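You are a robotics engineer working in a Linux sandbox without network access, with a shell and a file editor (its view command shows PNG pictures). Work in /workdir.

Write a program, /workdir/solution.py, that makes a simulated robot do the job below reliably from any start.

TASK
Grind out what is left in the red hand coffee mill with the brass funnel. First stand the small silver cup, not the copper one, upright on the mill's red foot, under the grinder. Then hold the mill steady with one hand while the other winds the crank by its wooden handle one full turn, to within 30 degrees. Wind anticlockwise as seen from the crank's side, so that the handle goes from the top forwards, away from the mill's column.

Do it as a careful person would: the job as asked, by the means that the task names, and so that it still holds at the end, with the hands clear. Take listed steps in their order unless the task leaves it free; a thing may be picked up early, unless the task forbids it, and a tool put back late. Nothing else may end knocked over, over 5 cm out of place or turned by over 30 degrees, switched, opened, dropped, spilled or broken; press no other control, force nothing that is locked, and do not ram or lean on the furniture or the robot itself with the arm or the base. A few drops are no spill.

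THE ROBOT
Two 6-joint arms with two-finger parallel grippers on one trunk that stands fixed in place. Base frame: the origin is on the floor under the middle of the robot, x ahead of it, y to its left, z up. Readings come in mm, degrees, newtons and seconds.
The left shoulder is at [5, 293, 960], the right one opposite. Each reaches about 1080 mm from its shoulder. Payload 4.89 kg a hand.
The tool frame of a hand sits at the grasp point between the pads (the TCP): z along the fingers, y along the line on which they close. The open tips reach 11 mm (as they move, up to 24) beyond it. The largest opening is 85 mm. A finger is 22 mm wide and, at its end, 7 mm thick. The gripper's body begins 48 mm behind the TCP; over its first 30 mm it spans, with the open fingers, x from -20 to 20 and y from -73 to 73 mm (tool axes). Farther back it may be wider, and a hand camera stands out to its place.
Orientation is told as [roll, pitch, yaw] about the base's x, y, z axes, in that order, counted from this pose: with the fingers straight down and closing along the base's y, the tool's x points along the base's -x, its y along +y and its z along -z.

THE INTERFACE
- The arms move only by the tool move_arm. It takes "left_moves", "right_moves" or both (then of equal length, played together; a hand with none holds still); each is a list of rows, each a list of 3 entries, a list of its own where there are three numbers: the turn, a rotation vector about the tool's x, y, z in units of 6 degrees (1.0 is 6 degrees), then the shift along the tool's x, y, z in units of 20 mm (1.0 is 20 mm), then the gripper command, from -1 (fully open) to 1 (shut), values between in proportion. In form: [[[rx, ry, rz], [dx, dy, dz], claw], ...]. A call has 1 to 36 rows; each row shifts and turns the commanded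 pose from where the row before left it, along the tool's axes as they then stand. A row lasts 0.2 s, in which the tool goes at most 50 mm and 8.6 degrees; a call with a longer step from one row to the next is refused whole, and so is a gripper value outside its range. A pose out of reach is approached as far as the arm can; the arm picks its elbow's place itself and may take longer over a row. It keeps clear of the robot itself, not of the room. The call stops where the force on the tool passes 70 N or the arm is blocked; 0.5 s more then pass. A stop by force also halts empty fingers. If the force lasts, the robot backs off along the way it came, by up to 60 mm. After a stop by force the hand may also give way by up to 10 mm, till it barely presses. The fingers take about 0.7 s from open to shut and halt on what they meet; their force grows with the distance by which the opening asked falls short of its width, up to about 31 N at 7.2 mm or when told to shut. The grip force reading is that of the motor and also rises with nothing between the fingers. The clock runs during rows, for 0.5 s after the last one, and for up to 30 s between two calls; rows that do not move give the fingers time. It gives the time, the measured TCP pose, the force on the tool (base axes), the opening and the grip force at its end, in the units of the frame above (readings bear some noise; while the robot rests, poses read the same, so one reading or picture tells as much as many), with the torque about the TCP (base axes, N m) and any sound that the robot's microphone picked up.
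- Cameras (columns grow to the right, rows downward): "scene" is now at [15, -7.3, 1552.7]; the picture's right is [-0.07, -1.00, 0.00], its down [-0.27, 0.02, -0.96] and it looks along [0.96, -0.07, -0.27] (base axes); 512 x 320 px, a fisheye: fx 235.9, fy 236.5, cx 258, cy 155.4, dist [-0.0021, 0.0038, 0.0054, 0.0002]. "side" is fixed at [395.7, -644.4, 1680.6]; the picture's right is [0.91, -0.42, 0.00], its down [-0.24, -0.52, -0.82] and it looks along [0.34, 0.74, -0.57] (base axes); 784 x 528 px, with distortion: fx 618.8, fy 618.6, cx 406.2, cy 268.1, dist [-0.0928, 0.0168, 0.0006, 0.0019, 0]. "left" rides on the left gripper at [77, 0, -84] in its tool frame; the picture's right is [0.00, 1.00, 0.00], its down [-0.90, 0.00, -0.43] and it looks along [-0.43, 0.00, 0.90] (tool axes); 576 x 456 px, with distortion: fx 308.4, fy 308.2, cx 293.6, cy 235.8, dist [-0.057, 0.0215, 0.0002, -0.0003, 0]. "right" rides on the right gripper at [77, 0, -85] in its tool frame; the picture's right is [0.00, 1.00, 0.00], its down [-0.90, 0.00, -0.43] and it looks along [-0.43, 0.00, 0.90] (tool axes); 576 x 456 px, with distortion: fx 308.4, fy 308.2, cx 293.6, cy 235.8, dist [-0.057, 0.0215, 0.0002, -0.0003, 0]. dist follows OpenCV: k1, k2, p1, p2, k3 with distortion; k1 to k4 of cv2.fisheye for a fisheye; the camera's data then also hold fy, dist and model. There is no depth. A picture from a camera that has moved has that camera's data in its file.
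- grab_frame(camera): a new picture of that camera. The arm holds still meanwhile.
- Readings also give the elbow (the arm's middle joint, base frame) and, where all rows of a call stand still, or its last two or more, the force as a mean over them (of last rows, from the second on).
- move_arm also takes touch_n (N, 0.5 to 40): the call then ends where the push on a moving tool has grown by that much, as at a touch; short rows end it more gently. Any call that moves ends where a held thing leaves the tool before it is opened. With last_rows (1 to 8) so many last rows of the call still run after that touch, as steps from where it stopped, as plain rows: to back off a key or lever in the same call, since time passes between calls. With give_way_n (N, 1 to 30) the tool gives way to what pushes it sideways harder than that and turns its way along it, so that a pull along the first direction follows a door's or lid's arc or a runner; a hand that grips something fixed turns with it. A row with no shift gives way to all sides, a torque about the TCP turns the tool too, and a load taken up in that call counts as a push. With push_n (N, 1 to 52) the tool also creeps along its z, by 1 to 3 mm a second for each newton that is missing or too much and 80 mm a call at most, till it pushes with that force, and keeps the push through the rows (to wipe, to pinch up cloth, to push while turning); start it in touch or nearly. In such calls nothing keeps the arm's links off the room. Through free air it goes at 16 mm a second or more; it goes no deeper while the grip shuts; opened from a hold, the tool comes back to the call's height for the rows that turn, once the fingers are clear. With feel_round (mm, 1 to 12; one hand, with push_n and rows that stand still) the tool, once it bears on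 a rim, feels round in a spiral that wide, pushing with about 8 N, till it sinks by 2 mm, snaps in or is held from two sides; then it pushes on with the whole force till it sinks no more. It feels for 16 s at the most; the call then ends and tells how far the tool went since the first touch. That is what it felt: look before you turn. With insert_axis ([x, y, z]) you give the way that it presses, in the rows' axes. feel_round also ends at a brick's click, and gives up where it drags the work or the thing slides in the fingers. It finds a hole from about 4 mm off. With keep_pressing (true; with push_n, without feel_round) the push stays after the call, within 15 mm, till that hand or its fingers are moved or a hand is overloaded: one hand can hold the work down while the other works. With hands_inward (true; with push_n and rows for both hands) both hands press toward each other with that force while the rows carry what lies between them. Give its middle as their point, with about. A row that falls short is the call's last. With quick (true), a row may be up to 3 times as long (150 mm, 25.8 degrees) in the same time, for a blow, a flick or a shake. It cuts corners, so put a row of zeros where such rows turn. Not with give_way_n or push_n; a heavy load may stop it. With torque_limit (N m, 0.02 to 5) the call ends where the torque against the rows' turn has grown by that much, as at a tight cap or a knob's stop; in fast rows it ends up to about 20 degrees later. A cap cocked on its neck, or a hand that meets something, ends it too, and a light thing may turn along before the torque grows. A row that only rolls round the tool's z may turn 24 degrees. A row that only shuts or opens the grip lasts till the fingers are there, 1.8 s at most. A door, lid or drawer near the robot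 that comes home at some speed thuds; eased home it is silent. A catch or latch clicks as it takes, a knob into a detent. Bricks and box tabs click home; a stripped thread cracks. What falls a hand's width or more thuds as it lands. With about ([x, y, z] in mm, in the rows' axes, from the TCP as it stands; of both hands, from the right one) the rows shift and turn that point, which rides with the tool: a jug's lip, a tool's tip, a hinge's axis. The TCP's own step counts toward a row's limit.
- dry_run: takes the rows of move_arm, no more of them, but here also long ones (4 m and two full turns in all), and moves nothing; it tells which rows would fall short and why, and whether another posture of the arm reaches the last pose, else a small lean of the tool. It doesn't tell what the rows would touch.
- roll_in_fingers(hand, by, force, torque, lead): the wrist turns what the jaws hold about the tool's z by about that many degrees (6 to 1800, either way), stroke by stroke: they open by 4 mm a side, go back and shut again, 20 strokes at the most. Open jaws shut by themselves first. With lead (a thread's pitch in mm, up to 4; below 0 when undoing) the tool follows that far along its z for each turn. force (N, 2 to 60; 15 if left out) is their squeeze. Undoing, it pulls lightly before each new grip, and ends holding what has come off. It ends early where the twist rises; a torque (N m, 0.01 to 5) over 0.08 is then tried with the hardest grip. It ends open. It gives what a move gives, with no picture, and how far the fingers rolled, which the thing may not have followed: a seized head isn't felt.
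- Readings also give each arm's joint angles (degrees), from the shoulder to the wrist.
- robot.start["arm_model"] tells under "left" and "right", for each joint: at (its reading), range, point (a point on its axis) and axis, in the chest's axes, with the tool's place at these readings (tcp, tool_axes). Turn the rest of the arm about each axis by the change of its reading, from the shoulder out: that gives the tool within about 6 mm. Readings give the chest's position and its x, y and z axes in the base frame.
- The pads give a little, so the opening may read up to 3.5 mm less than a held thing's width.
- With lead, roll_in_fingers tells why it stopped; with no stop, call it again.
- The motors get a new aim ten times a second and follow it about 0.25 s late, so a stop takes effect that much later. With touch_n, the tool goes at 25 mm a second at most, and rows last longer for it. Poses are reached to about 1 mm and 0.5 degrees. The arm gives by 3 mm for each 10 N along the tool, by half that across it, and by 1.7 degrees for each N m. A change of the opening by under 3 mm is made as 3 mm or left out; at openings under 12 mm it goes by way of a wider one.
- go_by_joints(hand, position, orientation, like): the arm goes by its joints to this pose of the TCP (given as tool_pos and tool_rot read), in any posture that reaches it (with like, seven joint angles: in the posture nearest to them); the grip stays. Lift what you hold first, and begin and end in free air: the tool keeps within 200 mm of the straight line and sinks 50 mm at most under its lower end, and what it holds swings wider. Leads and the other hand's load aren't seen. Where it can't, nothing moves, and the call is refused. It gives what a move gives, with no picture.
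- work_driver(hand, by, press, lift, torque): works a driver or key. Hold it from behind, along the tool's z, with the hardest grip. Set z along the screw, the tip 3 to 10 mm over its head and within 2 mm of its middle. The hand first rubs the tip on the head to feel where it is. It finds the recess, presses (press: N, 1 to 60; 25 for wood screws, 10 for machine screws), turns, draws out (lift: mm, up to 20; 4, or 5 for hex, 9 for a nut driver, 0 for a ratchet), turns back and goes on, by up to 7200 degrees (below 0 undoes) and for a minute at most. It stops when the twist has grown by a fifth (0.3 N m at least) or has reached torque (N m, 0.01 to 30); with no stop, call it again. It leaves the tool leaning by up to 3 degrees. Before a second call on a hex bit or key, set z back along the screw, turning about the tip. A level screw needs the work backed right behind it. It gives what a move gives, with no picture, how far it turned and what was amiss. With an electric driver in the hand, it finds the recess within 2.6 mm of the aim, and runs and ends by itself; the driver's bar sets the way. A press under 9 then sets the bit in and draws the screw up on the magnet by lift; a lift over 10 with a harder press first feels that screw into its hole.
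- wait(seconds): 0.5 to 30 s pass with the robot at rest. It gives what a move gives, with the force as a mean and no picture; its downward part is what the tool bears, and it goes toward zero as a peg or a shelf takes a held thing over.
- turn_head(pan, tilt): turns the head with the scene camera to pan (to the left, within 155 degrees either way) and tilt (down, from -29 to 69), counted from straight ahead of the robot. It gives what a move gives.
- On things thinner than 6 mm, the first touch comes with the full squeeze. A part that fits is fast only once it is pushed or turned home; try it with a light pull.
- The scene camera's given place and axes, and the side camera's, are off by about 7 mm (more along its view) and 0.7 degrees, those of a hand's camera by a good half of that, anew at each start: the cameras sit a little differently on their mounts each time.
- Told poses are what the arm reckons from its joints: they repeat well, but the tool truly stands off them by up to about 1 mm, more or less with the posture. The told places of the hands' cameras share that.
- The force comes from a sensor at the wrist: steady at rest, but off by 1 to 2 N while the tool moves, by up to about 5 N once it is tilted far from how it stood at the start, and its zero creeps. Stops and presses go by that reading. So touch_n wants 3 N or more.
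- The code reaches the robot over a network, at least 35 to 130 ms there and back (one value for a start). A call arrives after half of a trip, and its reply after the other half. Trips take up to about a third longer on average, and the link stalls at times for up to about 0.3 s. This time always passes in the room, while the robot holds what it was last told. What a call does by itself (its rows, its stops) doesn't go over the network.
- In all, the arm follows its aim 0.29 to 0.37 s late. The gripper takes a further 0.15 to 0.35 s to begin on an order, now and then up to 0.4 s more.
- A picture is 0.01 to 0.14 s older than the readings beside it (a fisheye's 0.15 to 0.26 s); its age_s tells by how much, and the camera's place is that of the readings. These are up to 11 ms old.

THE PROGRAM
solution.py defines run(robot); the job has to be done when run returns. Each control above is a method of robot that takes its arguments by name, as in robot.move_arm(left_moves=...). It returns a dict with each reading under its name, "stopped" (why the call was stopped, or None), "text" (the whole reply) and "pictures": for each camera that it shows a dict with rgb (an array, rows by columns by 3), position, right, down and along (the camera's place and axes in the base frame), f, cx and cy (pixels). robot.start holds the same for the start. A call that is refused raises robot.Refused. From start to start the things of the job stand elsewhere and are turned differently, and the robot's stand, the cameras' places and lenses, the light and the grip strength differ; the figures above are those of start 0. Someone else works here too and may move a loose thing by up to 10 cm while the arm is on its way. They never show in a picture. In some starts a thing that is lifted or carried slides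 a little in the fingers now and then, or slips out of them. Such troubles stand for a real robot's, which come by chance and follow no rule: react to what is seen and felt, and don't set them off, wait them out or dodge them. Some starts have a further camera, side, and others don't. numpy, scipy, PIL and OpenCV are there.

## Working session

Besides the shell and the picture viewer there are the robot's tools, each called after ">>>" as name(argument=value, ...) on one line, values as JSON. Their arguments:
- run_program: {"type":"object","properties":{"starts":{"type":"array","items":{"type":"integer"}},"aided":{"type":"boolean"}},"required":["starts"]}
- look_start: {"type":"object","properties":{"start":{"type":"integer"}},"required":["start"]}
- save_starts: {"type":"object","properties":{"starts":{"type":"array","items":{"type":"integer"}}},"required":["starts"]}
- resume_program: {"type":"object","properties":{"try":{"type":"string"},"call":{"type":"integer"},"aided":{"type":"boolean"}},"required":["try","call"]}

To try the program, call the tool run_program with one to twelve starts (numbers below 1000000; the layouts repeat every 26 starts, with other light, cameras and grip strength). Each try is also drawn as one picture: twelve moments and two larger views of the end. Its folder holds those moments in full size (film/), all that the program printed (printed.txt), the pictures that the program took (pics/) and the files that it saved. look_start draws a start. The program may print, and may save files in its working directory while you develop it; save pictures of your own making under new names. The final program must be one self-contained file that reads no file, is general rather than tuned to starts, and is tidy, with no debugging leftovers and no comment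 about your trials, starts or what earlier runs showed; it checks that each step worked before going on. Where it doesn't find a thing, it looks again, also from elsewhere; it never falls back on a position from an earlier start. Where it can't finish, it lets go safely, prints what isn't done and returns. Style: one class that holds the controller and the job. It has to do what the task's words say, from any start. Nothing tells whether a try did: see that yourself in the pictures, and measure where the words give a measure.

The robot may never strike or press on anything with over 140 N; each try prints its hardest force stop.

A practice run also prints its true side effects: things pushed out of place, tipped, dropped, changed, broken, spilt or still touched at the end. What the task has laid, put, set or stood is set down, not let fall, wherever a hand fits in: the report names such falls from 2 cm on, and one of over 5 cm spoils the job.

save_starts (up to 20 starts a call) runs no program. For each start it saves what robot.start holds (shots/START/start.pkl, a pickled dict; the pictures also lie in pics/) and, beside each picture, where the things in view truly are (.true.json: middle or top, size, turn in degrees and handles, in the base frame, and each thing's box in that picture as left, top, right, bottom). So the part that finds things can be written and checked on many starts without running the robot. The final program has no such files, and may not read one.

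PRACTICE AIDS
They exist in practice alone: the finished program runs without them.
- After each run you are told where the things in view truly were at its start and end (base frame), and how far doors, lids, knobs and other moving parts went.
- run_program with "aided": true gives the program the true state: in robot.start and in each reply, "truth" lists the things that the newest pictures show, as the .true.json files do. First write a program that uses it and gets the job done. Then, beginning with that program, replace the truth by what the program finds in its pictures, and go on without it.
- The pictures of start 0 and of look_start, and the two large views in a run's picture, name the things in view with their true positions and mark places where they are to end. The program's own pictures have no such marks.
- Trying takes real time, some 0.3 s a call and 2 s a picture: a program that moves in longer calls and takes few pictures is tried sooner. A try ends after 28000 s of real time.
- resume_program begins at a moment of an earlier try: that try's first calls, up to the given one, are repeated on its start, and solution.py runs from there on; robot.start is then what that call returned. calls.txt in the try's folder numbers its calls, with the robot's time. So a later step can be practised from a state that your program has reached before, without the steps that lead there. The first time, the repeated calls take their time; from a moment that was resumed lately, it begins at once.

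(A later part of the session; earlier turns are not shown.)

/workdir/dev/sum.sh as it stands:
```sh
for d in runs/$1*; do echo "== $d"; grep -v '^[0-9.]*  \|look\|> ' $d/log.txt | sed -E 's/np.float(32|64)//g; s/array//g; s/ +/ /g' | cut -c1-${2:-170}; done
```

>>> run_program(starts=[0,15,4,5,10,32,43,27], aided=true)

```text
start 0: the program ran to its end; ended at 530 s after 246 calls; force stops 0; side effects: none; picture: runs/019_start0/film.png
truly, at the start (base frame, mm): grounds cup middle [642.0, 358.0, 945.0], turned 96.0 degrees; coffee mill foot top [728.0, -98.0, 929.0], turned -91.0 degrees; coffee mill middle [735.0, -98.0, 1053.0], turned -91.0 degrees; coffee mill crank middle [726.0, -198.0, 1129.0], turned to -0.0 degrees (shut 0.0, open 360.0)
truly, at the end (base frame, mm): grounds cup middle [717.0, -110.0, 959.0], turned 93.0 degrees; coffee mill foot top [710.0, -100.0, 929.0], turned -91.0 degrees; coffee mill middle [717.0, -100.0, 1053.0], turned -91.0 degrees; coffee mill crank middle [691.0, -199.0, 1126.0], turned to 377.8 degrees (shut 0.0, open 360.0); carbonating bottle middle [835.0, -270.0, 1045.0], turned -90.0 degrees; soda maker head middle [845.0, -269.0, 1226.0], slid to 0.7 (shut 0.0, open 41.0); fizz button middle [835.0, -270.0, 1254.0], slid to -0.0 (shut 0.0, open 2.0); water pitcher middle [675.0, -417.0, 1010.0], turned -90.0 degrees; soda maker middle [885.0, -270.0, 1105.0], turned -90.0 degrees; tea cabinet top drawer middle [826.0, 0.0, 778.0], slid to 0.0 (shut 0.0, open 420.0); ice maker power button middle [764.0, -509.0, 1019.0], slid to -0.0 (shut 0.0, open 2.0)
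truly, parts that move: coffee mill crank turns from 0 (shut) to 360 (open) degrees: -0 at the start, -1.2 to 377.8 on the way, 377.8 at the end; brewer lid turns from 0 (shut) to 95 (open) degrees: -0 at the start, -0 to -0 on the way, -0 at the end; fizz button slides from 0 (shut) to 2 (open) mm: -0 at the start, -0 to -0 on the way, -0 at the end; soda maker head slides from 0 (shut) to 41 (open) mm: 0.7 at the start, 0.7 to 0.7 on the way, 0.7 at the end; ice maker lid turns from 0 (shut) to 92 (open) degrees: -0 at the start, -0 to -0 on the way, -0 at the end; ice maker power button slides from 0 (shut) to 2 (open) mm: -0 at the start, -0 to -0 on the way, -0 at the end; frother button slides from 0 (shut) to 2 (open) mm: -0 at the start, -0 to -0 on the way, -0 at the end; pod cabinet drawer slides from 0 (shut) to 420 (open) mm: 0 at the start, 0 to 0 on the way, 0 at the end
the cup is not where it should be
the right hand has no hold on the mill
Not done:

start 15: the program ran to its end; ended at 417 s after 193 calls; force stops 0; side effects: none; picture: runs/019_start15/film.png
truly, at the start (base frame, mm): grounds cup middle [762.0, 603.0, 945.0], turned 31.0 degrees; coffee mill foot top [770.0, 349.0, 929.0], turned -118.0 degrees; coffee mill middle [777.0, 345.0, 1053.0], turned -118.0 degrees; coffee mill crank middle [723.0, 261.0, 1129.0], turned to -0.0 degrees (shut 0.0, open 360.0)
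truly, at the end (base frame, mm): grounds cup middle [727.0, 333.0, 959.0], turned 10.0 degrees; coffee mill foot top [704.0, 332.0, 929.0], turned -148.0 degrees; coffee mill middle [708.0, 325.0, 1053.0], turned -148.0 degrees; coffee mill crank middle [594.0, 319.0, 1041.0], turned to 122.9 degrees (shut 0.0, open 360.0)
truly, parts that move: coffee mill crank turns from 0 (shut) to 360 (open) degrees: -0 at the start, -1.1 to 122.9 on the way, 122.9 at the end; brewer lid turns from 0 (shut) to 95 (open) degrees: -0 at the start, -0 to -0 on the way, -0 at the end; fizz button slides from 0 (shut) to 2 (open) mm: -0 at the start, -0 to -0 on the way, -0 at the end; soda maker head slides from 0 (shut) to 41 (open) mm: 0.7 at the start, 0.7 to 0.7 on the way, 0.7 at the end; ice maker lid turns from 0 (shut) to 92 (open) degrees: -0 at the start, -0 to -0 on the way, -0 at the end; ice maker power button slides from 0 (shut) to 2 (open) mm: -0 at the start, -0 to -0 on the way, -0 at the end; frother button slides from 0 (shut) to 2 (open) mm: -0 at the start, -0 to -0 on the way, -0 at the end; tea cabinet top drawer slides from 0 (shut) to 420 (open) mm: 0 at the start, 0 to 0 on the way, 0 at the end
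the cup is not where it should be
the right hand has no hold on the mill
the left hand met something on its way
the silver cup is not in sight
Not done: the silver cup does not stand under the grinder; the crank has not been wound one full turn; the mill is not back in its place

start 4: the program ran to its end; ended at 348 s after 156 calls; force stops 0; side effects: mill was pushed out of place; picture: runs/019_start4/film.png
truly, at the start (base frame, mm): grounds cup middle [717.0, -540.0, 945.0], turned -28.0 degrees; coffee mill foot top [768.0, -762.0, 929.0], turned 126.0 degrees; coffee mill middle [762.0, -767.0, 1053.0], turned 126.0 degrees; coffee mill crank middle [710.0, -682.0, 1129.0], turned to -0.0 degrees (shut 0.0, open 360.0)
truly, at the end (base frame, mm): grounds cup middle [837.0, -467.0, 959.0], turned -28.0 degrees; coffee mill foot top [819.0, -466.0, 929.0], turned 127.0 degrees; coffee mill middle [813.0, -470.0, 1053.0], turned 127.0 degrees; coffee mill crank middle [731.0, -409.0, 1116.0], turned to -39.1 degrees (shut 0.0, open 360.0)
truly, parts that move: coffee mill crank turns from 0 (shut) to 360 (open) degrees: -0 at the start, -39.1 to -0 on the way, -39.1 at the end; brewer lid turns from 0 (shut) to 95 (open) degrees: -0 at the start, -0 to -0 on the way, -0 at the end; fizz button slides from 0 (shut) to 2 (open) mm: -0 at the start, -0 to -0 on the way, -0 at the end; soda maker head slides from 0 (shut) to 41 (open) mm: 0.7 at the start, 0.7 to 0.7 on the way, 0.7 at the end; ice maker lid turns from 0 (shut) to 92 (open) degrees: -0 at the start, -0 to -0 on the way, -0 at the end; ice maker power button slides from 0 (shut) to 2 (open) mm: -0 at the start, -0 to -0 on the way, -0 at the end; frother button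 slides from 0 (shut) to 2 (open) mm: -0 at the start, -0 to -0 on the way, -0 at the end; tea cabinet top drawer slides from 0 (shut) to 420 (open) mm: 0 at the start, 0 to 0 on the way, 0 at the end
the right hand met something on its way
the silver cup is not in sight
the silver cup is not in sight
the silver cup is not in sight
Not done: the silver cup does not stand under the grinder; the crank has not been wound one full turn; the mill is not back in its place

start 5: the program ran to its end; ended at 404 s after 166 calls; force stops 0; side effects: mill was pushed out of place; picture: runs/019_start5/film.png
truly, at the start (base frame, mm): grounds cup middle [779.0, -612.0, 945.0], turned 77.0 degrees; coffee mill foot top [532.0, -893.0, 929.0], turned 71.0 degrees; coffee mill middle [525.0, -891.0, 1053.0], turned 71.0 degrees; coffee mill crank middle [564.0, -799.0, 1129.0], turned to -0.0 degrees (shut 0.0, open 360.0)
truly, at the end (base frame, mm): grounds cup middle [668.0, -583.0, 959.0], turned 47.0 degrees; coffee mill foot top [634.0, -581.0, 929.0], turned 101.0 degrees; coffee mill middle [627.0, -583.0, 1053.0], turned 101.0 degrees; coffee mill crank middle [574.0, -492.0, 1111.0], turned to -46.5 degrees (shut 0.0, open 360.0); waffle iron dial middle [603.0, 448.0, 955.0], turned to 0.0 degrees (shut 0.0, open 90.0)
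truly, parts that move: coffee mill crank turns from 0 (shut) to 360 (open) degrees: -0 at the start, -56.9 to -0 on the way, -46.5 at the end; waffle iron dial turns from 0 (shut) to 90 (open) degrees: 0 at the start, 0 to 0 on the way, 0 at the end; brewer lid turns from 0 (shut) to 95 (open) degrees: -0 at the start, -0 to -0 on the way, -0 at the end; fizz button slides from 0 (shut) to 2 (open) mm: -0 at the start, -0 to -0 on the way, -0 at the end; soda maker head slides from 0 (shut) to 41 (open) mm: 0.7 at the start, 0.7 to 0.7 on the way, 0.7 at the end; ice maker lid turns from 0 (shut) to 92 (open) degrees: -0 at the start, -0 to -0 on the way, -0 at the end; ice maker power button slides from 0 (shut) to 2 (open) mm: -0 at the start, -0 to -0 on the way, -0 at the end; frother button slides from 0 (shut) to 2 (open) mm: -0 at the start, -0 to -0 on the way, -0 at the end
the mill is not where it was
the silver cup is not in sight
the silver cup is not in sight
the silver cup is not in sight
Not done: the silver cup does not stand under the grinder; the crank has not been wound one full turn; the mill is not back in its place

start 10: the program ran to its end; ended at 253 s after 123 calls; force stops 0; side effects: none; picture: runs/019_start10/film.png
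truly, at the start (base frame, mm): grounds cup middle [1009.0, -25.0, 945.0], turned 157.0 degrees; coffee mill foot top [800.0, -269.0, 929.0], turned 171.0 degrees; coffee mill middle [799.0, -276.0, 1053.0], turned 171.0 degrees; coffee mill crank middle [702.0, -253.0, 1129.0], turned to -0.0 degrees (shut 0.0, open 360.0)
truly, at the end (base frame, mm): grounds cup middle [800.0, -271.0, 959.0], turned 75.0 degrees; coffee mill foot top [800.0, -269.0, 929.0], turned 171.0 degrees; coffee mill middle [799.0, -276.0, 1053.0], turned 171.0 degrees; coffee mill crank middle [702.0, -254.0, 1129.0], turned to 359.4 degrees (shut 0.0, open 360.0); fizz button middle [612.0, -569.0, 1254.0], slid to -0.0 (shut 0.0, open 2.0); soda maker head middle [620.0, -575.0, 1226.0], slid to 0.7 (shut 0.0, open 41.0); water pitcher middle [394.0, -560.0, 1010.0], turned -135.0 degrees; carbonating bottle middle [612.0, -569.0, 1045.0], turned -135.0 degrees; ice maker lid middle [464.0, -755.0, 1170.0], turned to -0.0 degrees (shut 0.0, open 92.0); ice maker power button middle [393.0, -688.0, 1019.0], slid to -0.0 (shut 0.0, open 2.0)
truly, parts that move: coffee mill crank turns from 0 (shut) to 360 (open) degrees: -0 at the start, -1 to 359.4 on the way, 359.4 at the end; fizz button slides from 0 (shut) to 2 (open) mm: -0 at the start, -0 to -0 on the way, -0 at the end; soda maker head slides from 0 (shut) to 41 (open) mm: 0.7 at the start, 0.7 to 0.7 on the way, 0.7 at the end; ice maker lid turns from 0 (shut) to 92 (open) degrees: -0 at the start, -0 to -0 on the way, -0 at the end; ice maker power button slides from 0 (shut) to 2 (open) mm: -0 at the start, -0 to -0 on the way, -0 at the end; frother button slides from 0 (shut) to 2 (open) mm: -0 at the start, -0 to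 -0 on the way, -0 at the end; pod cabinet drawer slides from 0 (shut) to 420 (open) mm: 0 at the start, 0 to 0 on the way, 0 at the end; brewer lid turns from 0 (shut) to 95 (open) degrees: -0 at the start, -0 to -0 on the way, -0 at the end

start 32: the program ran to its end; ended at 245 s after 129 calls; force stops 0; side effects: none; picture: runs/019_start32/film.png
truly, at the start (base frame, mm): grounds cup middle [658.0, 72.0, 945.0], turned -84.0 degrees; coffee mill foot top [833.0, -29.0, 929.0], turned 173.0 degrees; coffee mill middle [832.0, -37.0, 1053.0], turned 173.0 degrees; coffee mill crank middle [734.0, -18.0, 1129.0], turned to -0.0 degrees (shut 0.0, open 360.0)
truly, at the end (base frame, mm): grounds cup middle [833.0, -32.0, 959.0], turned -81.0 degrees; coffee mill foot top [833.0, -29.0, 929.0], turned 173.0 degrees; coffee mill middle [832.0, -37.0, 1053.0], turned 173.0 degrees; coffee mill crank middle [734.0, -19.0, 1129.0], turned to 359.2 degrees (shut 0.0, open 360.0); water pitcher middle [675.0, -417.0, 1010.0], turned -90.0 degrees
truly, parts that move: coffee mill crank turns from 0 (shut) to 360 (open) degrees: -0 at the start, -0.4 to 359.2 on the way, 359.2 at the end; brewer lid turns from 0 (shut) to 95 (open) degrees: -0 at the start, -0 to -0 on the way, -0 at the end; fizz button slides from 0 (shut) to 2 (open) mm: -0 at the start, -0 to -0 on the way, -0 at the end; soda maker head slides from 0 (shut) to 41 (open) mm: 0.7 at the start, 0.7 to 0.7 on the way, 0.7 at the end; ice maker lid turns from 0 (shut) to 92 (open) degrees: -0 at the start, -0 to -0 on the way, -0 at the end; ice maker power button slides from 0 (shut) to 2 (open) mm: -0 at the start, -0 to -0 on the way, -0 at the end; frother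 button slides from 0 (shut) to 2 (open) mm: -0 at the start, -0 to -0 on the way, -0 at the end; tea cabinet top drawer slides from 0 (shut) to 420 (open) mm: 0 at the start, 0 to 0 on the way, 0 at the end

start 43: the program ran to its end; ended at 254 s after 130 calls; force stops 0; side effects: none; picture: runs/019_start43/film.png
truly, at the start (base frame, mm): grounds cup middle [780.0, 295.0, 945.0], turned 2.0 degrees; coffee mill foot top [797.0, 9.0, 929.0], turned -177.0 degrees; coffee mill middle [797.0, 2.0, 1053.0], turned -177.0 degrees; coffee mill crank middle [698.0, 4.0, 1129.0], turned to -0.0 degrees (shut 0.0, open 360.0)
truly, at the end (base frame, mm): grounds cup middle [798.0, 7.0, 959.0], turned -45.0 degrees; coffee mill foot top [797.0, 9.0, 929.0], turned -177.0 degrees; coffee mill middle [797.0, 2.0, 1053.0], turned -177.0 degrees; coffee mill crank middle [698.0, 5.0, 1129.0], turned to 360.3 degrees (shut 0.0, open 360.0)
truly, parts that move: coffee mill crank turns from 0 (shut) to 360 (open) degrees: -0 at the start, -0.2 to 360.3 on the way, 360.3 at the end; brewer lid turns from 0 (shut) to 95 (open) degrees: -0 at the start, -0 to -0 on the way, -0 at the end; microwave time dial turns from 0 (shut) to 330 (open) degrees: -0 at the start, -0 to -0 on the way, -0 at the end; brew button slides from 0 (shut) to 2 (open) mm: -0 at the start, -0 to -0 on the way, -0 at the end; soda maker head slides from 0 (shut) to 41 (open) mm: 0.7 at the start, 0.7 to 0.7 on the way, 0.7 at the end; fizz button slides from 0 (shut) to 2 (open) mm: -0 at the start, -0 to -0 on the way, -0 at the end; frother button slides from 0 (shut) to 2 (open) mm: -0 at the start, -0 to -0 on the way, -0 at the end; pod cabinet drawer slides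 from 0 (shut) to 420 (open) mm: 0 at the start, 0 to 0 on the way, 0 at the end

start 27: the program ran to its end; ended at 248 s after 133 calls; force stops 0; side effects: none; picture: runs/019_start27/film.png
truly, at the start (base frame, mm): grounds cup middle [882.0, 42.0, 945.0], turned 52.0 degrees; coffee mill foot top [723.0, -25.0, 929.0], turned -176.0 degrees; coffee mill middle [724.0, -33.0, 1053.0], turned -176.0 degrees; coffee mill crank middle [624.0, -33.0, 1129.0], turned to -0.0 degrees (shut 0.0, open 360.0)
truly, at the end (base frame, mm): grounds cup middle [723.0, -27.0, 959.0], turned 42.0 degrees; coffee mill foot top [723.0, -25.0, 929.0], turned -176.0 degrees; coffee mill middle [724.0, -33.0, 1053.0], turned -176.0 degrees; coffee mill crank middle [624.0, -33.0, 1129.0], turned to 360.0 degrees (shut 0.0, open 360.0); water pitcher middle [675.0, -417.0, 1010.0], turned -90.0 degrees
truly, parts that move: coffee mill crank turns from 0 (shut) to 360 (open) degrees: -0 at the start, -0 to 360 on the way, 360 at the end; brewer lid turns from 0 (shut) to 95 (open) degrees: -0 at the start, -0 to -0 on the way, -0 at the end; fizz button slides from 0 (shut) to 2 (open) mm: -0 at the start, -0 to -0 on the way, -0 at the end; soda maker head slides from 0 (shut) to 41 (open) mm: 0.7 at the start, 0.7 to 0.7 on the way, 0.7 at the end; ice maker lid turns from 0 (shut) to 92 (open) degrees: -0 at the start, -0 to -0 on the way, -0 at the end; ice maker power button slides from 0 (shut) to 2 (open) mm: -0 at the start, -0 to -0 on the way, -0 at the end; frother button slides from 0 (shut) to 2 (open) mm: -0 at the start, -0 to -0 on the way, -0 at the end; canister vent button slides from 0 (shut) to 2 (open) mm: -0 at the start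, -0 to -0 on the way, -0 at the end
```

```bash
cd /workdir && sed -E 's/np.float(32|64)//g; s/array//g; s/ +/ /g' runs/019_start0/log.txt | grep -v ' look ' | awk '/> drag_mill/{p=1} p' | cut -c1-260 | head -120
```

```text
170.7 > drag_mill
170.7 > approach left
170.7 grip 85 left [ 614.7 -106.1 1034.7] F [-1.4 -0.8 1. ] T [0.12, -0.05, 0.12] w 85.2 0.0 | F [ 0.7 -0.8 0. ] w 85.2 CUP [729.0, -100.0, 959.0] 94.0 0 MILL [735.0, -98.0, 1053.0] -91.0 0 CR -0.0
203.0 mill [-2.7 0.3 -0.1] 0.54
206.6 move err [-0.4 0.2 -0.9] left [ 704.2 -99. 1056.1] F [-2.2 -1.3 0.9] T [0.12, 0.01, 0.24] w 85.2 0.0 | F [ 0.7 -0.6 0.2] w 85.2 CUP [729.0, -100.0, 959.0] 94.0 0 MILL [735.0, -98.0, 1053.0] -91.0 0 CR -0.0
208.8 grip 0 left [ 704.5 -97.9 1056.3] F [-2. 3.9 0.5] T [0.05, -0.04, -0.15] w 70.0 31.4 | F [ 0.5 -0.6 0.3] w 85.2 CUP [729.0, -100.0, 959.0] 94.0 0 MILL [735.0, -98.0, 1053.0] -91.0 0 CR 0.0
209.7 move err [ 0.1 -0.1 0. ] left [ 704.6 -98. 1056.3] F [-1.6 -0.8 0.4] T [0.24, -0.01, 1.06] w 70.0 30.3 | F [ 0.5 -0.4 0.1] w 85.2 CUP [729.0, -100.0, 959.0] 94.0 0 MILL [735.0, -98.0, 1053.0] -91.0 0 CR 0.0
212.0 move err [ 5.6 2.1 -1.6] left [ 678.5 -99. 1055.4] F [12.2 0.9 1. ] T [0.11, 0.15, 0.42] w 70.0 31.1 | F [ 0.3 -0.5 0.3] w 85.2 CUP [705.0, -100.0, 959.0] 95.0 0 MILL [712.0, -99.0, 1053.0] -91.0 0 CR -0.6
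212.0 want [ 696.8 -101.5 269. ]
214.3 move err [ 5.6 1.9 -2.4] left [ 646.7 -101.1 1054.6] F [11.4 1.7 -0.2] T [0.0, 0.11, 0.43] w 70.0 30.6 | F [ 0.2 -0.6 0.1] w 85.2 CUP [675.0, -102.0, 959.0] 95.0 0 MILL [684.0, -101.0, 1053.0] -90.0 0 CR -1.2
214.3 want [ 665.1 -103.4 269. ]
218.2 move err [-3.9 -4.4 -1. ] left [ 633.3 -44.9 1056. ] F [ -7.8 -10.7 0.4] T [0.11, 0.29, 0.33] w 70.0 30.7 | F [ 0. -0.8 0.2] w 85.2 CUP [663.0, -52.0, 959.0] 69.0 0 MILL [669.0, -60.0, 1053.0] -113.0 0 CR 32.9
218.2 want [659.2 -50. 246.5]
221.3 move err [-4.5 -2.6 -0.4] left [ 651.7 9.5 1056.6] F [-10.8 -5.9 -0.2] T [0.15, 0.05, 0.29] w 70.0 31.1 | F [ 0.2 -0.8 0.2] w 85.2 CUP [680.0, -4.0, 959.0] 44.0 0 MILL [677.0, -17.0, 1053.0] -136.0 0 CR 94.8
221.3 want [672.9 -5.2 224. ]
223.6 move err [-1.6 4.3 -0.7] left [ 672.1 -18.6 1056.3] F [-6.3 13.9 -0.2] T [0.35, -0.07, 0.47] w 70.0 30.9 | F [ 0.2 -0.6 0.2] w 85.2 CUP [695.0, -26.0, 959.0] 45.0 0 MILL [692.0, -39.0, 1053.0] -135.0 0 CR 111.9
223.6 want [690.4 -40.2 224. ]
225.9 move err [-1.5 4.4 -1. ] left [ 689.7 -53.5 1056. ] F [-8.6 15.4 -0.3] T [0.13, -0.02, 0.41] w 70.0 31.2 | F [ 0.2 -0.6 0.3] w 85.2 CUP [707.0, -55.0, 959.0] 46.0 0 MILL [703.0, -67.0, 1053.0] -134.0 0 CR 127.8
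225.9 want [707.9 -75.2 224. ]
228.2 grip 85 left [ 689.8 -53.6 1056. ] F [-2.1 0.6 -0.4] T [0.0, -0.09, 0.15] w 85.2 0.0 | F [ 0. -0.7 0.1] w 85.2 CUP [707.0, -55.0, 959.0] 46.0 0 MILL [703.0, -67.0, 1053.0] -134.0 0 CR 127.9
230.3 move err [-0.2 -0.4 0.9] left [ 646.2 -13.3 1071.7] F [-1.7 0.1 0.4] T [0.13, 0.01, 0.13] w 85.2 0.0 | F [ 0.2 -0.4 0.4] w 85.2 CUP [707.0, -55.0, 959.0] 46.0 0 MILL [703.0, -67.0, 1053.0] -134.0 0 CR 127.9
230.3 > take_stock
273.6 seen [698.9 -63. 225.3] 0.760857908847185 90.0
273.6 on foot 0.33211488
273.6 stock [698.9 -63. 225.3] [705.6 -52.7 929. ] 90.0 [ 608. -100.7 915. ] 0.30394827798343105
273.6 > centre_cup left
279.6 grip 34 left [ 384.4 368.2 1322. ] F [-1.1 -0.9 0.3] T [0.19, -0.15, 0.03] w 34.5 0.1 | F [ 0.1 -0.2 0.2] w 85.2 CUP [707.0, -55.0, 959.0] 46.0 0 MILL [703.0, -67.0, 1053.0] -134.0 0 CR 127.9
288.0 move err [-0.3 0. -0.6] left [727.7 -18.1 969. ] F [ 0.9 0.3 -1.8] T [-0.15, 0.24, -0.13] w 34.5 0.0 | F [ 0.5 -0.6 0.5] w 85.2 CUP [698.0, -64.0, 959.0] 44.0 0 MILL [703.0, -67.0, 1053.0] -134.0 0 CR 127.9
288.0 grip 34 left [727.7 -18.1 969. ] F [ 0.9 0.3 -1.8] T [-0.15, 0.24, -0.13] w 34.5 0.0 | F [ 0.5 -0.6 0.5] w 85.2 CUP [698.0, -64.0, 959.0] 44.0 0 MILL [703.0, -67.0, 1053.0] -134.0 0 CR 127.9
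289.5 move err [ 0.3 -0.2 0.9] left [746.8 9.9 971. ] F [-1. 0.1 -1.1] T [-0.08, 0.01, 0.02] w 34.5 0.2 | F [ 0.4 -0.6 0.6] w 85.2 CUP [698.0, -64.0, 959.0] 44.0 0 MILL [703.0, -67.0, 1053.0] -134.0 0 CR 127.9
291.0 grip 85 left [746.8 9.9 970.9] F [-0.4 0. -1.2] T [-0.08, 0.08, -0.03] w 85.2 0.0 | F [ 0.3 -0.6 0.6] w 85.2 CUP [698.0, -64.0, 959.0] 44.0 0 MILL [703.0, -67.0, 1053.0] -134.0 0 CR 127.9
292.5 grip 85 left [ 761. 33. 1034.5] F [ 0.3 0.9 -2.1] T [-0.25, 0.19, -0.06] w 85.2 0.0 | F [ 1. -0.6 0.5] w 85.2 CUP [698.0, -64.0, 959.0] 44.0 0 MILL [703.0, -67.0, 1053.0] -134.0 0 CR 127.9
292.5 cup 0.3572508 0.3572508 [-1.2 -1.3 61. ]
292.5 > grind
292.5 72 left hold [-38. -40. 274.] az135 p78 w6 | * 90-180(psi30 b-45) 180-300(psi-30 b-30) 300-360(psi-30 b0) *
292.5 > approach left
295.5 grip 34 left [ 761.1 33. 1034.6] F [ 0.6 1. -1.9] T [-0.25, 0.2, -0.06] w 34.5 0.0 | F [ 0.6 -0.4 0.4] w 85.2 CUP [698.0, -64.0, 959.0] 44.0 0 MILL [703.0, -67.0, 1053.0] -134.0 0 CR 127.9
301.6 mill [0.9 0.4 0.3] 0.78
305.2 move err [ 0.1 -0.2 -0.4] left [ 696.9 -8.2 1188.4] F [-0.5 -0.4 1.9] T [0.09, -0.04, 0.03] w 34.5 0.1 | F [-0.2 -0.5 0.1] w 85.2 CUP [698.0, -64.0, 959.0] 44.0 0 MILL [703.0, -67.0, 1053.0] -134.0 0 CR 127.9
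306.6 grip 0 left [ 696.9 -6.6 1188.6] F [-3.2 4.5 1.7] T [-0.49, 0.17, -0.03] w 7.5 30.8 | F [ 0. -0.3 0.2] w 85.2 CUP [698.0, -64.0, 959.0] 44.0 0 MILL [703.0, -67.0, 1053.0] -134.0 0 CR 127.9
307.6 move err [-0.1 0.2 0.1] left [ 696.8 -6.4 1188.7] F [-1.2 1. 1.1] T [-0.57, 0.11, -0.15] w 6.8 30.9 | F [ 0.1 -0.6 0.4] w 85.2 CUP [698.0, -64.0, 959.0] 44.0 0 MILL [703.0, -67.0, 1053.0] -134.0 0 CR 128.0
307.6 > approach right
309.1 grip 56 right [ 383.8 -367.3 1321.1] F [ 0. -0.3 0.1] T [0.05, 0.0, 0.02] w 56.5 0.1 | F [-1.7 1.5 1.4] w 6.8 CUP [698.0, -64.0, 959.0] 44.0 0 MILL [703.0, -67.0, 1053.0] -134.0 0 CR 128.0
315.6 mill [ 1. 1.7 -1.7] 0.75
319.4 move err [-0.8 -0.3 -0.1] right [ 557.2 -104.2 1074. ] F [ 1.5 -0.5 -0.1] T [0.15, 0.08, 0.16] w 56.0 0.1 | F [-2.7 1.9 1.4] w 6.8 CUP [698.0, -64.0, 959.0] 44.0 0 MILL [703.0, -67.0, 1053.0] -134.0 0 CR 131.4
319.4 grip 56 right [ 557.2 -104.2 1074. ] F [ 1.5 -0.5 -0.1] T [0.15, 0.08, 0.16] w 56.0 0.1 | F [-2.7 1.9 1.4] w 6.8 CUP [698.0, -64.0, 959.0] 44.0 0 MILL [703.0, -67.0, 1053.0] -134.0 0 CR 131.4
319.4 > stroke right
321.0 grip 0 right [ 557.9 -104.3 1074.2] F [ 1.8 -0.7 -0.7] T [0.18, 0.09, 0.18] w 0.0 24.1 | F [-3.1 1.8 1.6] w 6.8 CUP [698.0, -64.0, 959.0] 44.0 0 MILL [703.0, -67.0, 1053.0] -134.0 0 CR 131.5
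321.0 TROUBLE the right hand has no hold on the mill
322.5 grip 34 left [ 696.8 -6.7 1188.9] F [-0.4 -0.9 1.4] T [0.15, -0.02, 0.04] w 34.5 0.0 | F [ 1.7 -0.6 -0.6] w 0.0 CUP [698.0, -64.0, 959.0] 44.0 0 MILL [703.0, -67.0, 1053.0] -134.0 0 CR 131.5
324.6 move err [-0.6 0.4 0.7] left [ 683.2 -6.9 1252.8] F [-0.9 -0.8 0.1] T [0.15, -0.14, 0.01] w 34.5 0.1 | F [ 2. -0.4 -0.6] w 0.0 CUP [698.0, -64.0, 959.0] 44.0 0 MILL [703.0, -67.0, 1053.0] -134.0 0 CR 131.5
326.3 grip 56 right [ 558. -104.4 1074.2] F [ 1.9 -0.6 -0.8] T [0.19, 0.09, 0.19] w 56.0 0.0 | F [-0.6 -0.9 0. ] w 34.5 CUP [698.0, -64.0, 959.0] 44.0 0 MILL [703.0, -67.0, 1053.0] -134.0 0 CR 131.6
328.4 move err [ 1.2 0.1 -0.4] right [ 554.2 -164.8 1096.5] F [ 2.3 0.2 -0.7] T [0.12, 0.13, 0.25] w 56.0 0.0 | F [-0.9 -0.4 0.8] w 34.5 CUP [698.0, -64.0, 959.0] 44.0 0 MILL [703.0, -67.0, 1053.0] -134.0 0 CR 131.6
328.4 > take_stock
376.8 seen [698.9 -63.1 225.4] 0.7857142857142857 130.0
376.8 on foot 0.30005795
376.8 stock [698.9 -63.1 225.4] [697.5 -62.7 929. ] 130.0 [ 608. -100.7 915. ] 0.30394827798343105
376.8 > grind
376.8 64 left hold [-53. -16. 274.] az105 p78 w6 | * 130-259(psi-10 b-45) 259-360(psi-40 b-15) *
376.8 > approach left
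376.8 grip 34 left [ 383.6 367.8 1320.4] F [ 0.2 -1.1 0.5] T [0.17, 0.01, 0.03] w 34.5 0.3 | F [ 1.1 -0.2 0.7] w 56.0 CUP [698.0, -64.0, 959.0] 44.0 0 MILL [703.0, -67.0, 1053.0] -134.0 0 CR 131.6
385.5 mill [ 0. -0.1 -0.5] 0.84
389.1 move err [ 0.5 0.2 -0.4] left [ 724.9 -14.1 1188.4] F [-0.2 0. 0.9] T [0.02, 0.0, 0.01] w 34.5 0.1 | F [ 0.8 -0.7 0.5] w 56.0 CUP [698.0, -64.0, 959.0] 44.0 0 MILL [703.0, -67.0, 1053.0] -134.0 0 CR 131.6
390.6 grip 0 left [ 724.9 -14.3 1188.3] F [0.6 0. 0.7] T [-0.76, 0.15, 0.56] w 5.2 29.3 | F [ 0.5 -0.5 0.3] w 56.0 CUP [698.0, -64.0, 959.0] 44.0 0 MILL [703.0, -67.0, 1053.0] -134.0 0 CR 131.6
390.6 > approach right
390.6 grip 56 right [ 386.8 -368.1 1318.2] F [ 0.5 -0.5 0.3] T [0.1, 0.11, 0.04] w 56.0 0.0 | F [0.6 0. 0.7] w 5.2 CUP [698.0, -64.0, 959.0] 44.0 0 MILL [703.0, -67.0, 1053.0] -134.0 0 CR 131.6
397.1 mill [1.9 3.5 0.5] 0.75
400.6 move err [-0.7 -0.2 -0.1] right [ 569.9 -116.9 1025.8] F [ 1.8 -0.8 -0.8] T [0.2, 0.11, 0.21] w 56.0 0.1 | F [0.3 0.3 1.6] w 5.2 CUP [698.0, -64.0, 959.0] 44.0 0 MILL [703.0, -67.0, 1053.0] -134.0 0 CR 131.9
400.6 grip 56 right [ 569.9 -116.9 1025.8] F [ 1.8 -0.8 -0.8] T [0.2, 0.11, 0.21] w 56.0 0.1 | F [0.3 0.3 1.6] w 5.2 CUP [698.0, -64.0, 959.0] 44.0 0 MILL [703.0, -67.0, 1053.0] -134.0 0 CR 131.9
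400.6 > stroke right
402.3 grip 0 right [ 569.8 -116.9 1025.5] F [ 0.3 -1.3 -0.9] T [0.29, 0.01, 0.44] w 21.5 30.5 | F [0.6 0.4 1.9] w 5.2 CUP [698.0, -64.0, 959.0] 44.0 0 MILL [703.0, -67.0, 1053.0] -134.0 0 CR 130.2
403.6 move err [-0.8 0.1 0.1] right [ 579.1 -125.8 1014.1] F [-3.5 -1.1 0.1] T [0.1, 0.03, 0.26] w 21.5 30.7 | F [0.8 0.4 0.9] w 5.2 CUP [698.0, -64.0, 959.0] 44.0 0 MILL [703.0, -67.0, 1053.0] -134.0 0 CR 144.4
404.9 move err [-0.2 -0. 0.3] right [ 590.6 -137. 1005.9] F [-2.6 -0.9 0. ] T [-0.09, 0.25, 0.18] w 22.0 31.6 | F [-0.2 1.3 1.1] w 5.2 CUP [698.0, -64.0, 959.0] 44.0 0 MILL [703.0, -67.0, 1053.0] -134.0 0 CR 159.1
406.1 move err [-0.1 -0.1 0.3] right [ 603. -149.3 1001.9] F [-0.4 -0.8 0.4] T [-0.03, 0.22, 0.15] w 22.0 30.8 | F [1.2 0.4 1. ] w 5.2 CUP [698.0, -64.0, 959.0] 44.0 0 MILL [703.0, -67.0, 1053.0] -134.0 0 CR 173.5
407.4 move err [-0.3 -0.1 0.2] right [ 615.4 -161.8 1002.2] F [-0.7 -1.3 1.5] T [-0.1, 0.4, 0.17] w 22.0 31.0 | F [-0.8 1.2 1.2] w 5.2 CUP [698.0, -64.0, 959.0] 44.0 0 MILL [703.0, -67.0, 1053.0] -134.0 0 CR 187.9
408.7 move err [0.2 0.2 0.6] right [ 627.9 -173.6 1007.4] F [-0.9 -0.5 2. ] T [0.03, 0.2, 0.02] w 22.0 31.3 | F [0.9 0.8 1.5] w 5.2 CUP [698.0, -64.0, 959.0] 44.0 0 MILL [703.0, -67.0, 1053.0] -134.0 0 CR 202.6
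410.0 move err [-0.5 0.2 0.1] right [ 638.2 -184.2 1015.9] F [-0.1 -0.5 2.7] T [0.16, 0.38, 0.12] w 22.0 30.5 | F [1.3 0.1 1. ] w 5.2 CUP [698.0, -64.0, 959.0] 44.0 0 MILL [703.0, -67.0, 1053.0] -134.0 0 CR 216.4
411.3 move err [-0.3 0.4 0. ] right [ 647.3 -193. 1028.3] F [-0.2 -0.3 1.2] T [0.13, 0.36, 0.16] w 22.0 30.0 | F [0.4 0.1 1.1] w 5.2 CUP [698.0, -64.0, 959.0] 44.0 0 MILL [703.0, -67.0, 1053.0] -134.0 0 CR 230.8
412.7 move err [-0.2 0.3 -0.1] right [ 653.9 -199.5 1043.4] F [-0.5 -1.1 2.2] T [0.19, 0.44, 0.08] w 22.0 30.3 | F [0.6 0.5 1.6] w 5.2 CUP [698.0, -64.0, 959.0] 44.0 0 MILL [703.0, -67.0, 1053.0] -134.0 0 CR 245.2
414.0 move err [-0.4 0.3 -0.6] right [ 657.4 -203.1 1059.9] F [-0.4 -1. 2.8] T [0.19, 0.58, 0.13] w 22.0 30.7 | F [0.4 0.3 1.3] w 5.2 CUP [698.0, -64.0, 959.0] 44.0 0 MILL [703.0, -67.0, 1053.0] -134.0 0 CR 259.2
415.5 grip 56 right [ 658.3 -203.3 1059.8] F [ 2.2 -0.8 2.1] T [0.04, 0.46, 0.13] w 56.0 0.1 | F [-1.1 0.9 0.7] w 5.2 CUP [698.0, -64.0, 959.0] 44.0 0 MILL [703.0, -67.0, 1053.0] -134.0 0 CR 259.2
418.6 move err [ 0.7 0.5 -0.4] right [ 660.3 -206.1 1059. ] F [ 3.1 -0.5 1.4] T [-0.05, 0.32, 0.26] w 56.0 0.0 | F [-1.1 1.4 1.7] w 5.2 CUP [698.0, -64.0, 959.0] 44.0 0 MILL [703.0, -67.0, 1053.0] -134.0 0 CR 259.1
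418.6 > stroke right
420.1 grip 0 right [ 660.2 -205.9 1058.9] F [2. 0.4 1.4] T [-0.15, 0.46, 0.44] w 22.0 30.5 | F [0. 0.6 1.8] w 5.2 CUP [698.0, -64.0, 959.0] 44.0 0 MILL [703.0, -67.0, 1053.0] -134.0 0 CR 259.7
421.4 move err [ 0.8 0.3 -0.7] right [ 661. -206.9 1077.1] F [ 6.4 2.9 -0.9] T [-0.13, 0.34, 0.21] w 22.0 30.3 | F [0.3 0.1 1.1] w 5.2 CUP [698.0, -64.0, 959.0] 44.0 0 MILL [703.0, -67.0, 1053.0] -134.0 0 CR 273.6
422.7 move err [ 0.4 0.3 -0.2] right [ 658.3 -204.1 1095.7] F [ 3.9 1.2 -2.2] T [0.0, 0.05, 0.24] w 22.0 30.7 | F [0.1 0.1 1.2] w 5.2 CUP [698.0, -64.0, 959.0] 44.0 0 MILL [703.0, -67.0, 1053.0] -134.0 0 CR 288.1
424.0 move err [ 0.5 -0.4 -0.3] right [ 652.8 -198.9 1112.2] F [ 5. -1.1 -1.1] T [0.13, 0.02, 0.2] w 22.0 31.0 | F [0.1 0.3 0.8] w 5.2 CUP [698.0, -64.0, 959.0] 44.0 0 MILL [703.0, -67.0, 1053.0] -134.0 0 CR 302.2
425.3 move err [ 0.7 -0.5 -0.4] right [ 644.6 -190.7 1126.3] F [ 4.4 -2.4 -0.1] T [-0.11, 0.23, 0.18] w 22.0 31.3 | F [-0.4 1. 1.9] w 5.2 CUP [698.0, -64.0, 959.0] 44.0 0 MILL [703.0, -67.0, 1053.0] -134.0 0 CR 316.3
426.6 move err [ 0.4 -0.7 -0. ] right [ 633.7 -180.3 1137.4] F [ 4.9 -2.5 2.7] T [-0.08, 0.17, 0.21] w 22.0 30.5 | F [1. 0. 0.9] w 5.2 CUP [698.0, -64.0, 959.0] 44.0 0 MILL [703.0, -67.0, 1053.0] -134.0 0 CR 330.7
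427.9 move err [ 0.1 -0.3 0.6] right [ 621.1 -167.9 1144.7] F [ 6.4 -1.2 4.7] T [-0.11, 0.18, 0.17] w 22.0 30.7 | F [0.4 0.2 0.8] w 5.2 CUP [698.0, -64.0, 959.0] 44.0 0 MILL [703.0, -67.0, 1053.0] -134.0 0 CR 345.2
429.2 move err [ 0.4 -0.3 0.5] right [ 608.3 -155.1 1147. ] F [ 5.3 -0.8 2.6] T [-0.27, 0.16, 0.22] w 22.0 30.2 | F [1.1 0.2 1.1] w 5.2 CUP [698.0, -64.0, 959.0] 44.0 0 MILL [703.0, -67.0, 1053.0] -134.0 0 CR 359.2
430.7 grip 56 right [ 608. -155. 1146.1] F [ 3.4 -1. 1.7] T [-0.11, 0.18, 0.34] w 56.5 0.0 | F [-0.6 0.7 1.4] w 5.2 CUP [698.0, -64.0, 959.0] 44.0 0 MILL [703.0, -67.0, 1053.0] -134.0 0 CR 359.3
431.9 move err [-0.2 0.2 -0.6] right [ 607.4 -155.5 1146.4] F [ 3.3 -0.4 0.8] T [-0.01, 0.14, 0.34] w 56.5 0.0 | F [0. 1. 2.1] w 5.2 CUP [698.0, -64.0, 959.0] 44.0 0 MILL [703.0, -67.0, 1053.0] -134.0 0 CR 359.3
431.9 grip 56 right [ 607.4 -155.5 1146.4] F [ 3.3 -0.4 0.8] T [-0.01, 0.14, 0.34] w 56.5 0.0 | F [0. 1. 2.1] w 5.2 CUP [698.0, -64.0, 959.0] 44.0 0 MILL [703.0, -67.0, 1053.0] -134.0 0 CR 359.3
434.1 move err [-0.4 -0.1 0.4] right [ 561.5 -202. 1146.7] F [ 2.9 -0.5 0.7] T [-0.01, 0.15, 0.29] w 56.5 0.1 | F [1. 0.3 1.2] w 5.2 CUP [698.0, -64.0, 959.0] 44.0 0 MILL [703.0, -67.0, 1053.0] -134.0 0 CR 359.3
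435.6 grip 34 left [ 724.7 -14.5 1188.3] F [-0.6 0.1 0.4] T [0.02, -0.09, 0.0] w 34.0 0.1 | F [ 3. -0.5 0.9] w 56.5 CUP [698.0, -64.0, 959.0] 44.0 0 MILL [703.0, -67.0, 1053.0] -134.0 0 CR 359.3
437.7 move err [ 0.2 -0.4 -0.2] left [ 713. -7.6 1252.9] F [-1. -0.4 -0.5] T [0.06, -0.16, -0.02] w 34.0 0.0 | F [ 2.9 -0.3 0.4] w 56.5 CUP [698.0, -64.0, 959.0] 44.0 0 MILL [703.0, -67.0, 1053.0] -134.0 0 CR 359.3
437.7 > take_stock
487.2 seen [698.8 -63.1 225.4] 0.7990005552470849 359.1658084815796
487.2 on foot 0.3230701
487.2 stock [698.8 -63.1 225.4] [698.7 -66.5 929. ] 359.1658084815796 [ 608. -100.7 915. ] 0.30394827798343105
487.2 > drag_mill
487.2 > approach left
492.8 grip 85 left [ 384.4 367.3 1320.6] F [-0.4 -0.7 0.6] T [0.15, -0.07, 0.01] w 85.2 0.2 | F [ 0.4 -0.4 0.7] w 56.5 CUP [698.0, -64.0, 959.0] 44.0 0 MILL [703.0, -67.0, 1053.0] -134.0 0 CR 359.3
498.3 mill [-2.6 2.2 -0.1] 0.55
501.9 move err [ 0.1 -0.8 0.7] left [ 681.8 -47.1 1057.7] F [-1.1 0.5 0.2] T [0.1, 0.04, 0.03] w 85.2 0.0 | F [ 0.5 -0.4 0.7] w 56.5 CUP [698.0, -64.0, 959.0] 44.0 0 MILL [703.0, -67.0, 1053.0] -134.0 0 CR 359.3
504.0 grip 0 left [ 682.5 -46.4 1057.6] F [-0.7 3.7 0. ] T [0.24, 0.08, -0.48] w 70.0 31.3 | F [ 0.2 -0.5 0.8] w 56.5 CUP [698.0, -64.0, 959.0] 44.0 0 MILL [703.0, -67.0, 1053.0] -134.0 0 CR 359.3
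506.3 move err [-4.9 -2.4 0.1] left [ 692.8 -34.4 1057.1] F [-14.8 -2.8 0.1] T [0.08, 0.21, 0.07] w 70.0 30.6 | F [ 0.1 -0.6 0.7] w 56.5 CUP [707.0, -53.0, 959.0] 36.0 0 MILL [711.0, -57.0, 1053.0] -142.0 0 CR 365.0
506.3 want [712.5 -51. 217.9]
508.6 move err [-4.2 -1.6 -0.3] left [ 711.3 -21.6 1056.7] F [-13.2 -1.2 0.3] T [0.4, 0.07, -0.05] w 70.0 30.8 | F [ 0.4 -0.5 0.5] w 56.5 CUP [723.0, -42.0, 959.0] 28.0 0 MILL [725.0, -46.0, 1053.0] -150.0 0 CR 369.5
508.6 want [727.6 -40.7 210.4]
510.9 move err [ 0.9 -6.4 -2.4] left [ 698.9 8.6 1054.6] F [ 4.1 -12.4 -0.6] T [-0.17, 0.02, 0.0] w 70.0 31.0 | F [ 0.4 -0.2 0.5] w 56.5 CUP [713.0, -15.0, 959.0] 27.0 0 MILL [716.0, -21.0, 1053.0] -150.0 0 CR 372.4
510.9 want [710.1 -5.7 210.4]
513.1 move err [ 0.9 -5.6 -4.1] left [ 681.4 44.4 1052.9] F [ 2.9 -10.7 -3.4] T [0.28, -0.19, -0.24] w 70.0 30.6 | F [ 0.4 -0.2 0.5] w 56.5 CUP [699.0, 16.0, 959.0] 26.0 0 MILL [702.0, 8.0, 1053.0] -151.0 0 CR 376.6
513.1 want [692.6 29.3 210.4]
517.0 move err [-1.8 3. -3.1] left [ 637.6 -5.7 1053.9] F [-5.8 9.4 0.7] T [0.15, 0.08, -0.32] w 70.0 31.0 | F [ 0. -0.6 0.5] w 56.5 CUP [664.0, -25.0, 959.0] 58.0 0 MILL [670.0, -26.0, 1053.0] -122.0 0 CR 377.1
517.0 want [660.2 -20.8 239.7]
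521.3 move err [-3. 3.5 -2.1] left [ 631.6 -85. 1054.9] F [-8.5 10. 0.7] T [0.44, 0.02, 0.65] w 70.0 31.1 | F [ 0.3 -0.5 0.4] w 56.5 CUP [662.0, -95.0, 959.0] 91.0 0 MILL [664.0, -85.0, 1053.0] -91.0 0 CR 377.2
521.3 want [658.6 -88.9 269. ]
523.6 move err [-6.9 -0.5 -2.6] left [ 662.7 -94.3 1054.4] F [-17.8 0.6 1.2] T [0.21, 0.02, 0.31] w 70.0 30.4 | F [ 0.5 -0.4 0.4] w 56.5 CUP [688.0, -104.0, 959.0] 92.0 0 MILL [689.0, -95.0, 1053.0] -90.0 0 CR 377.4
```

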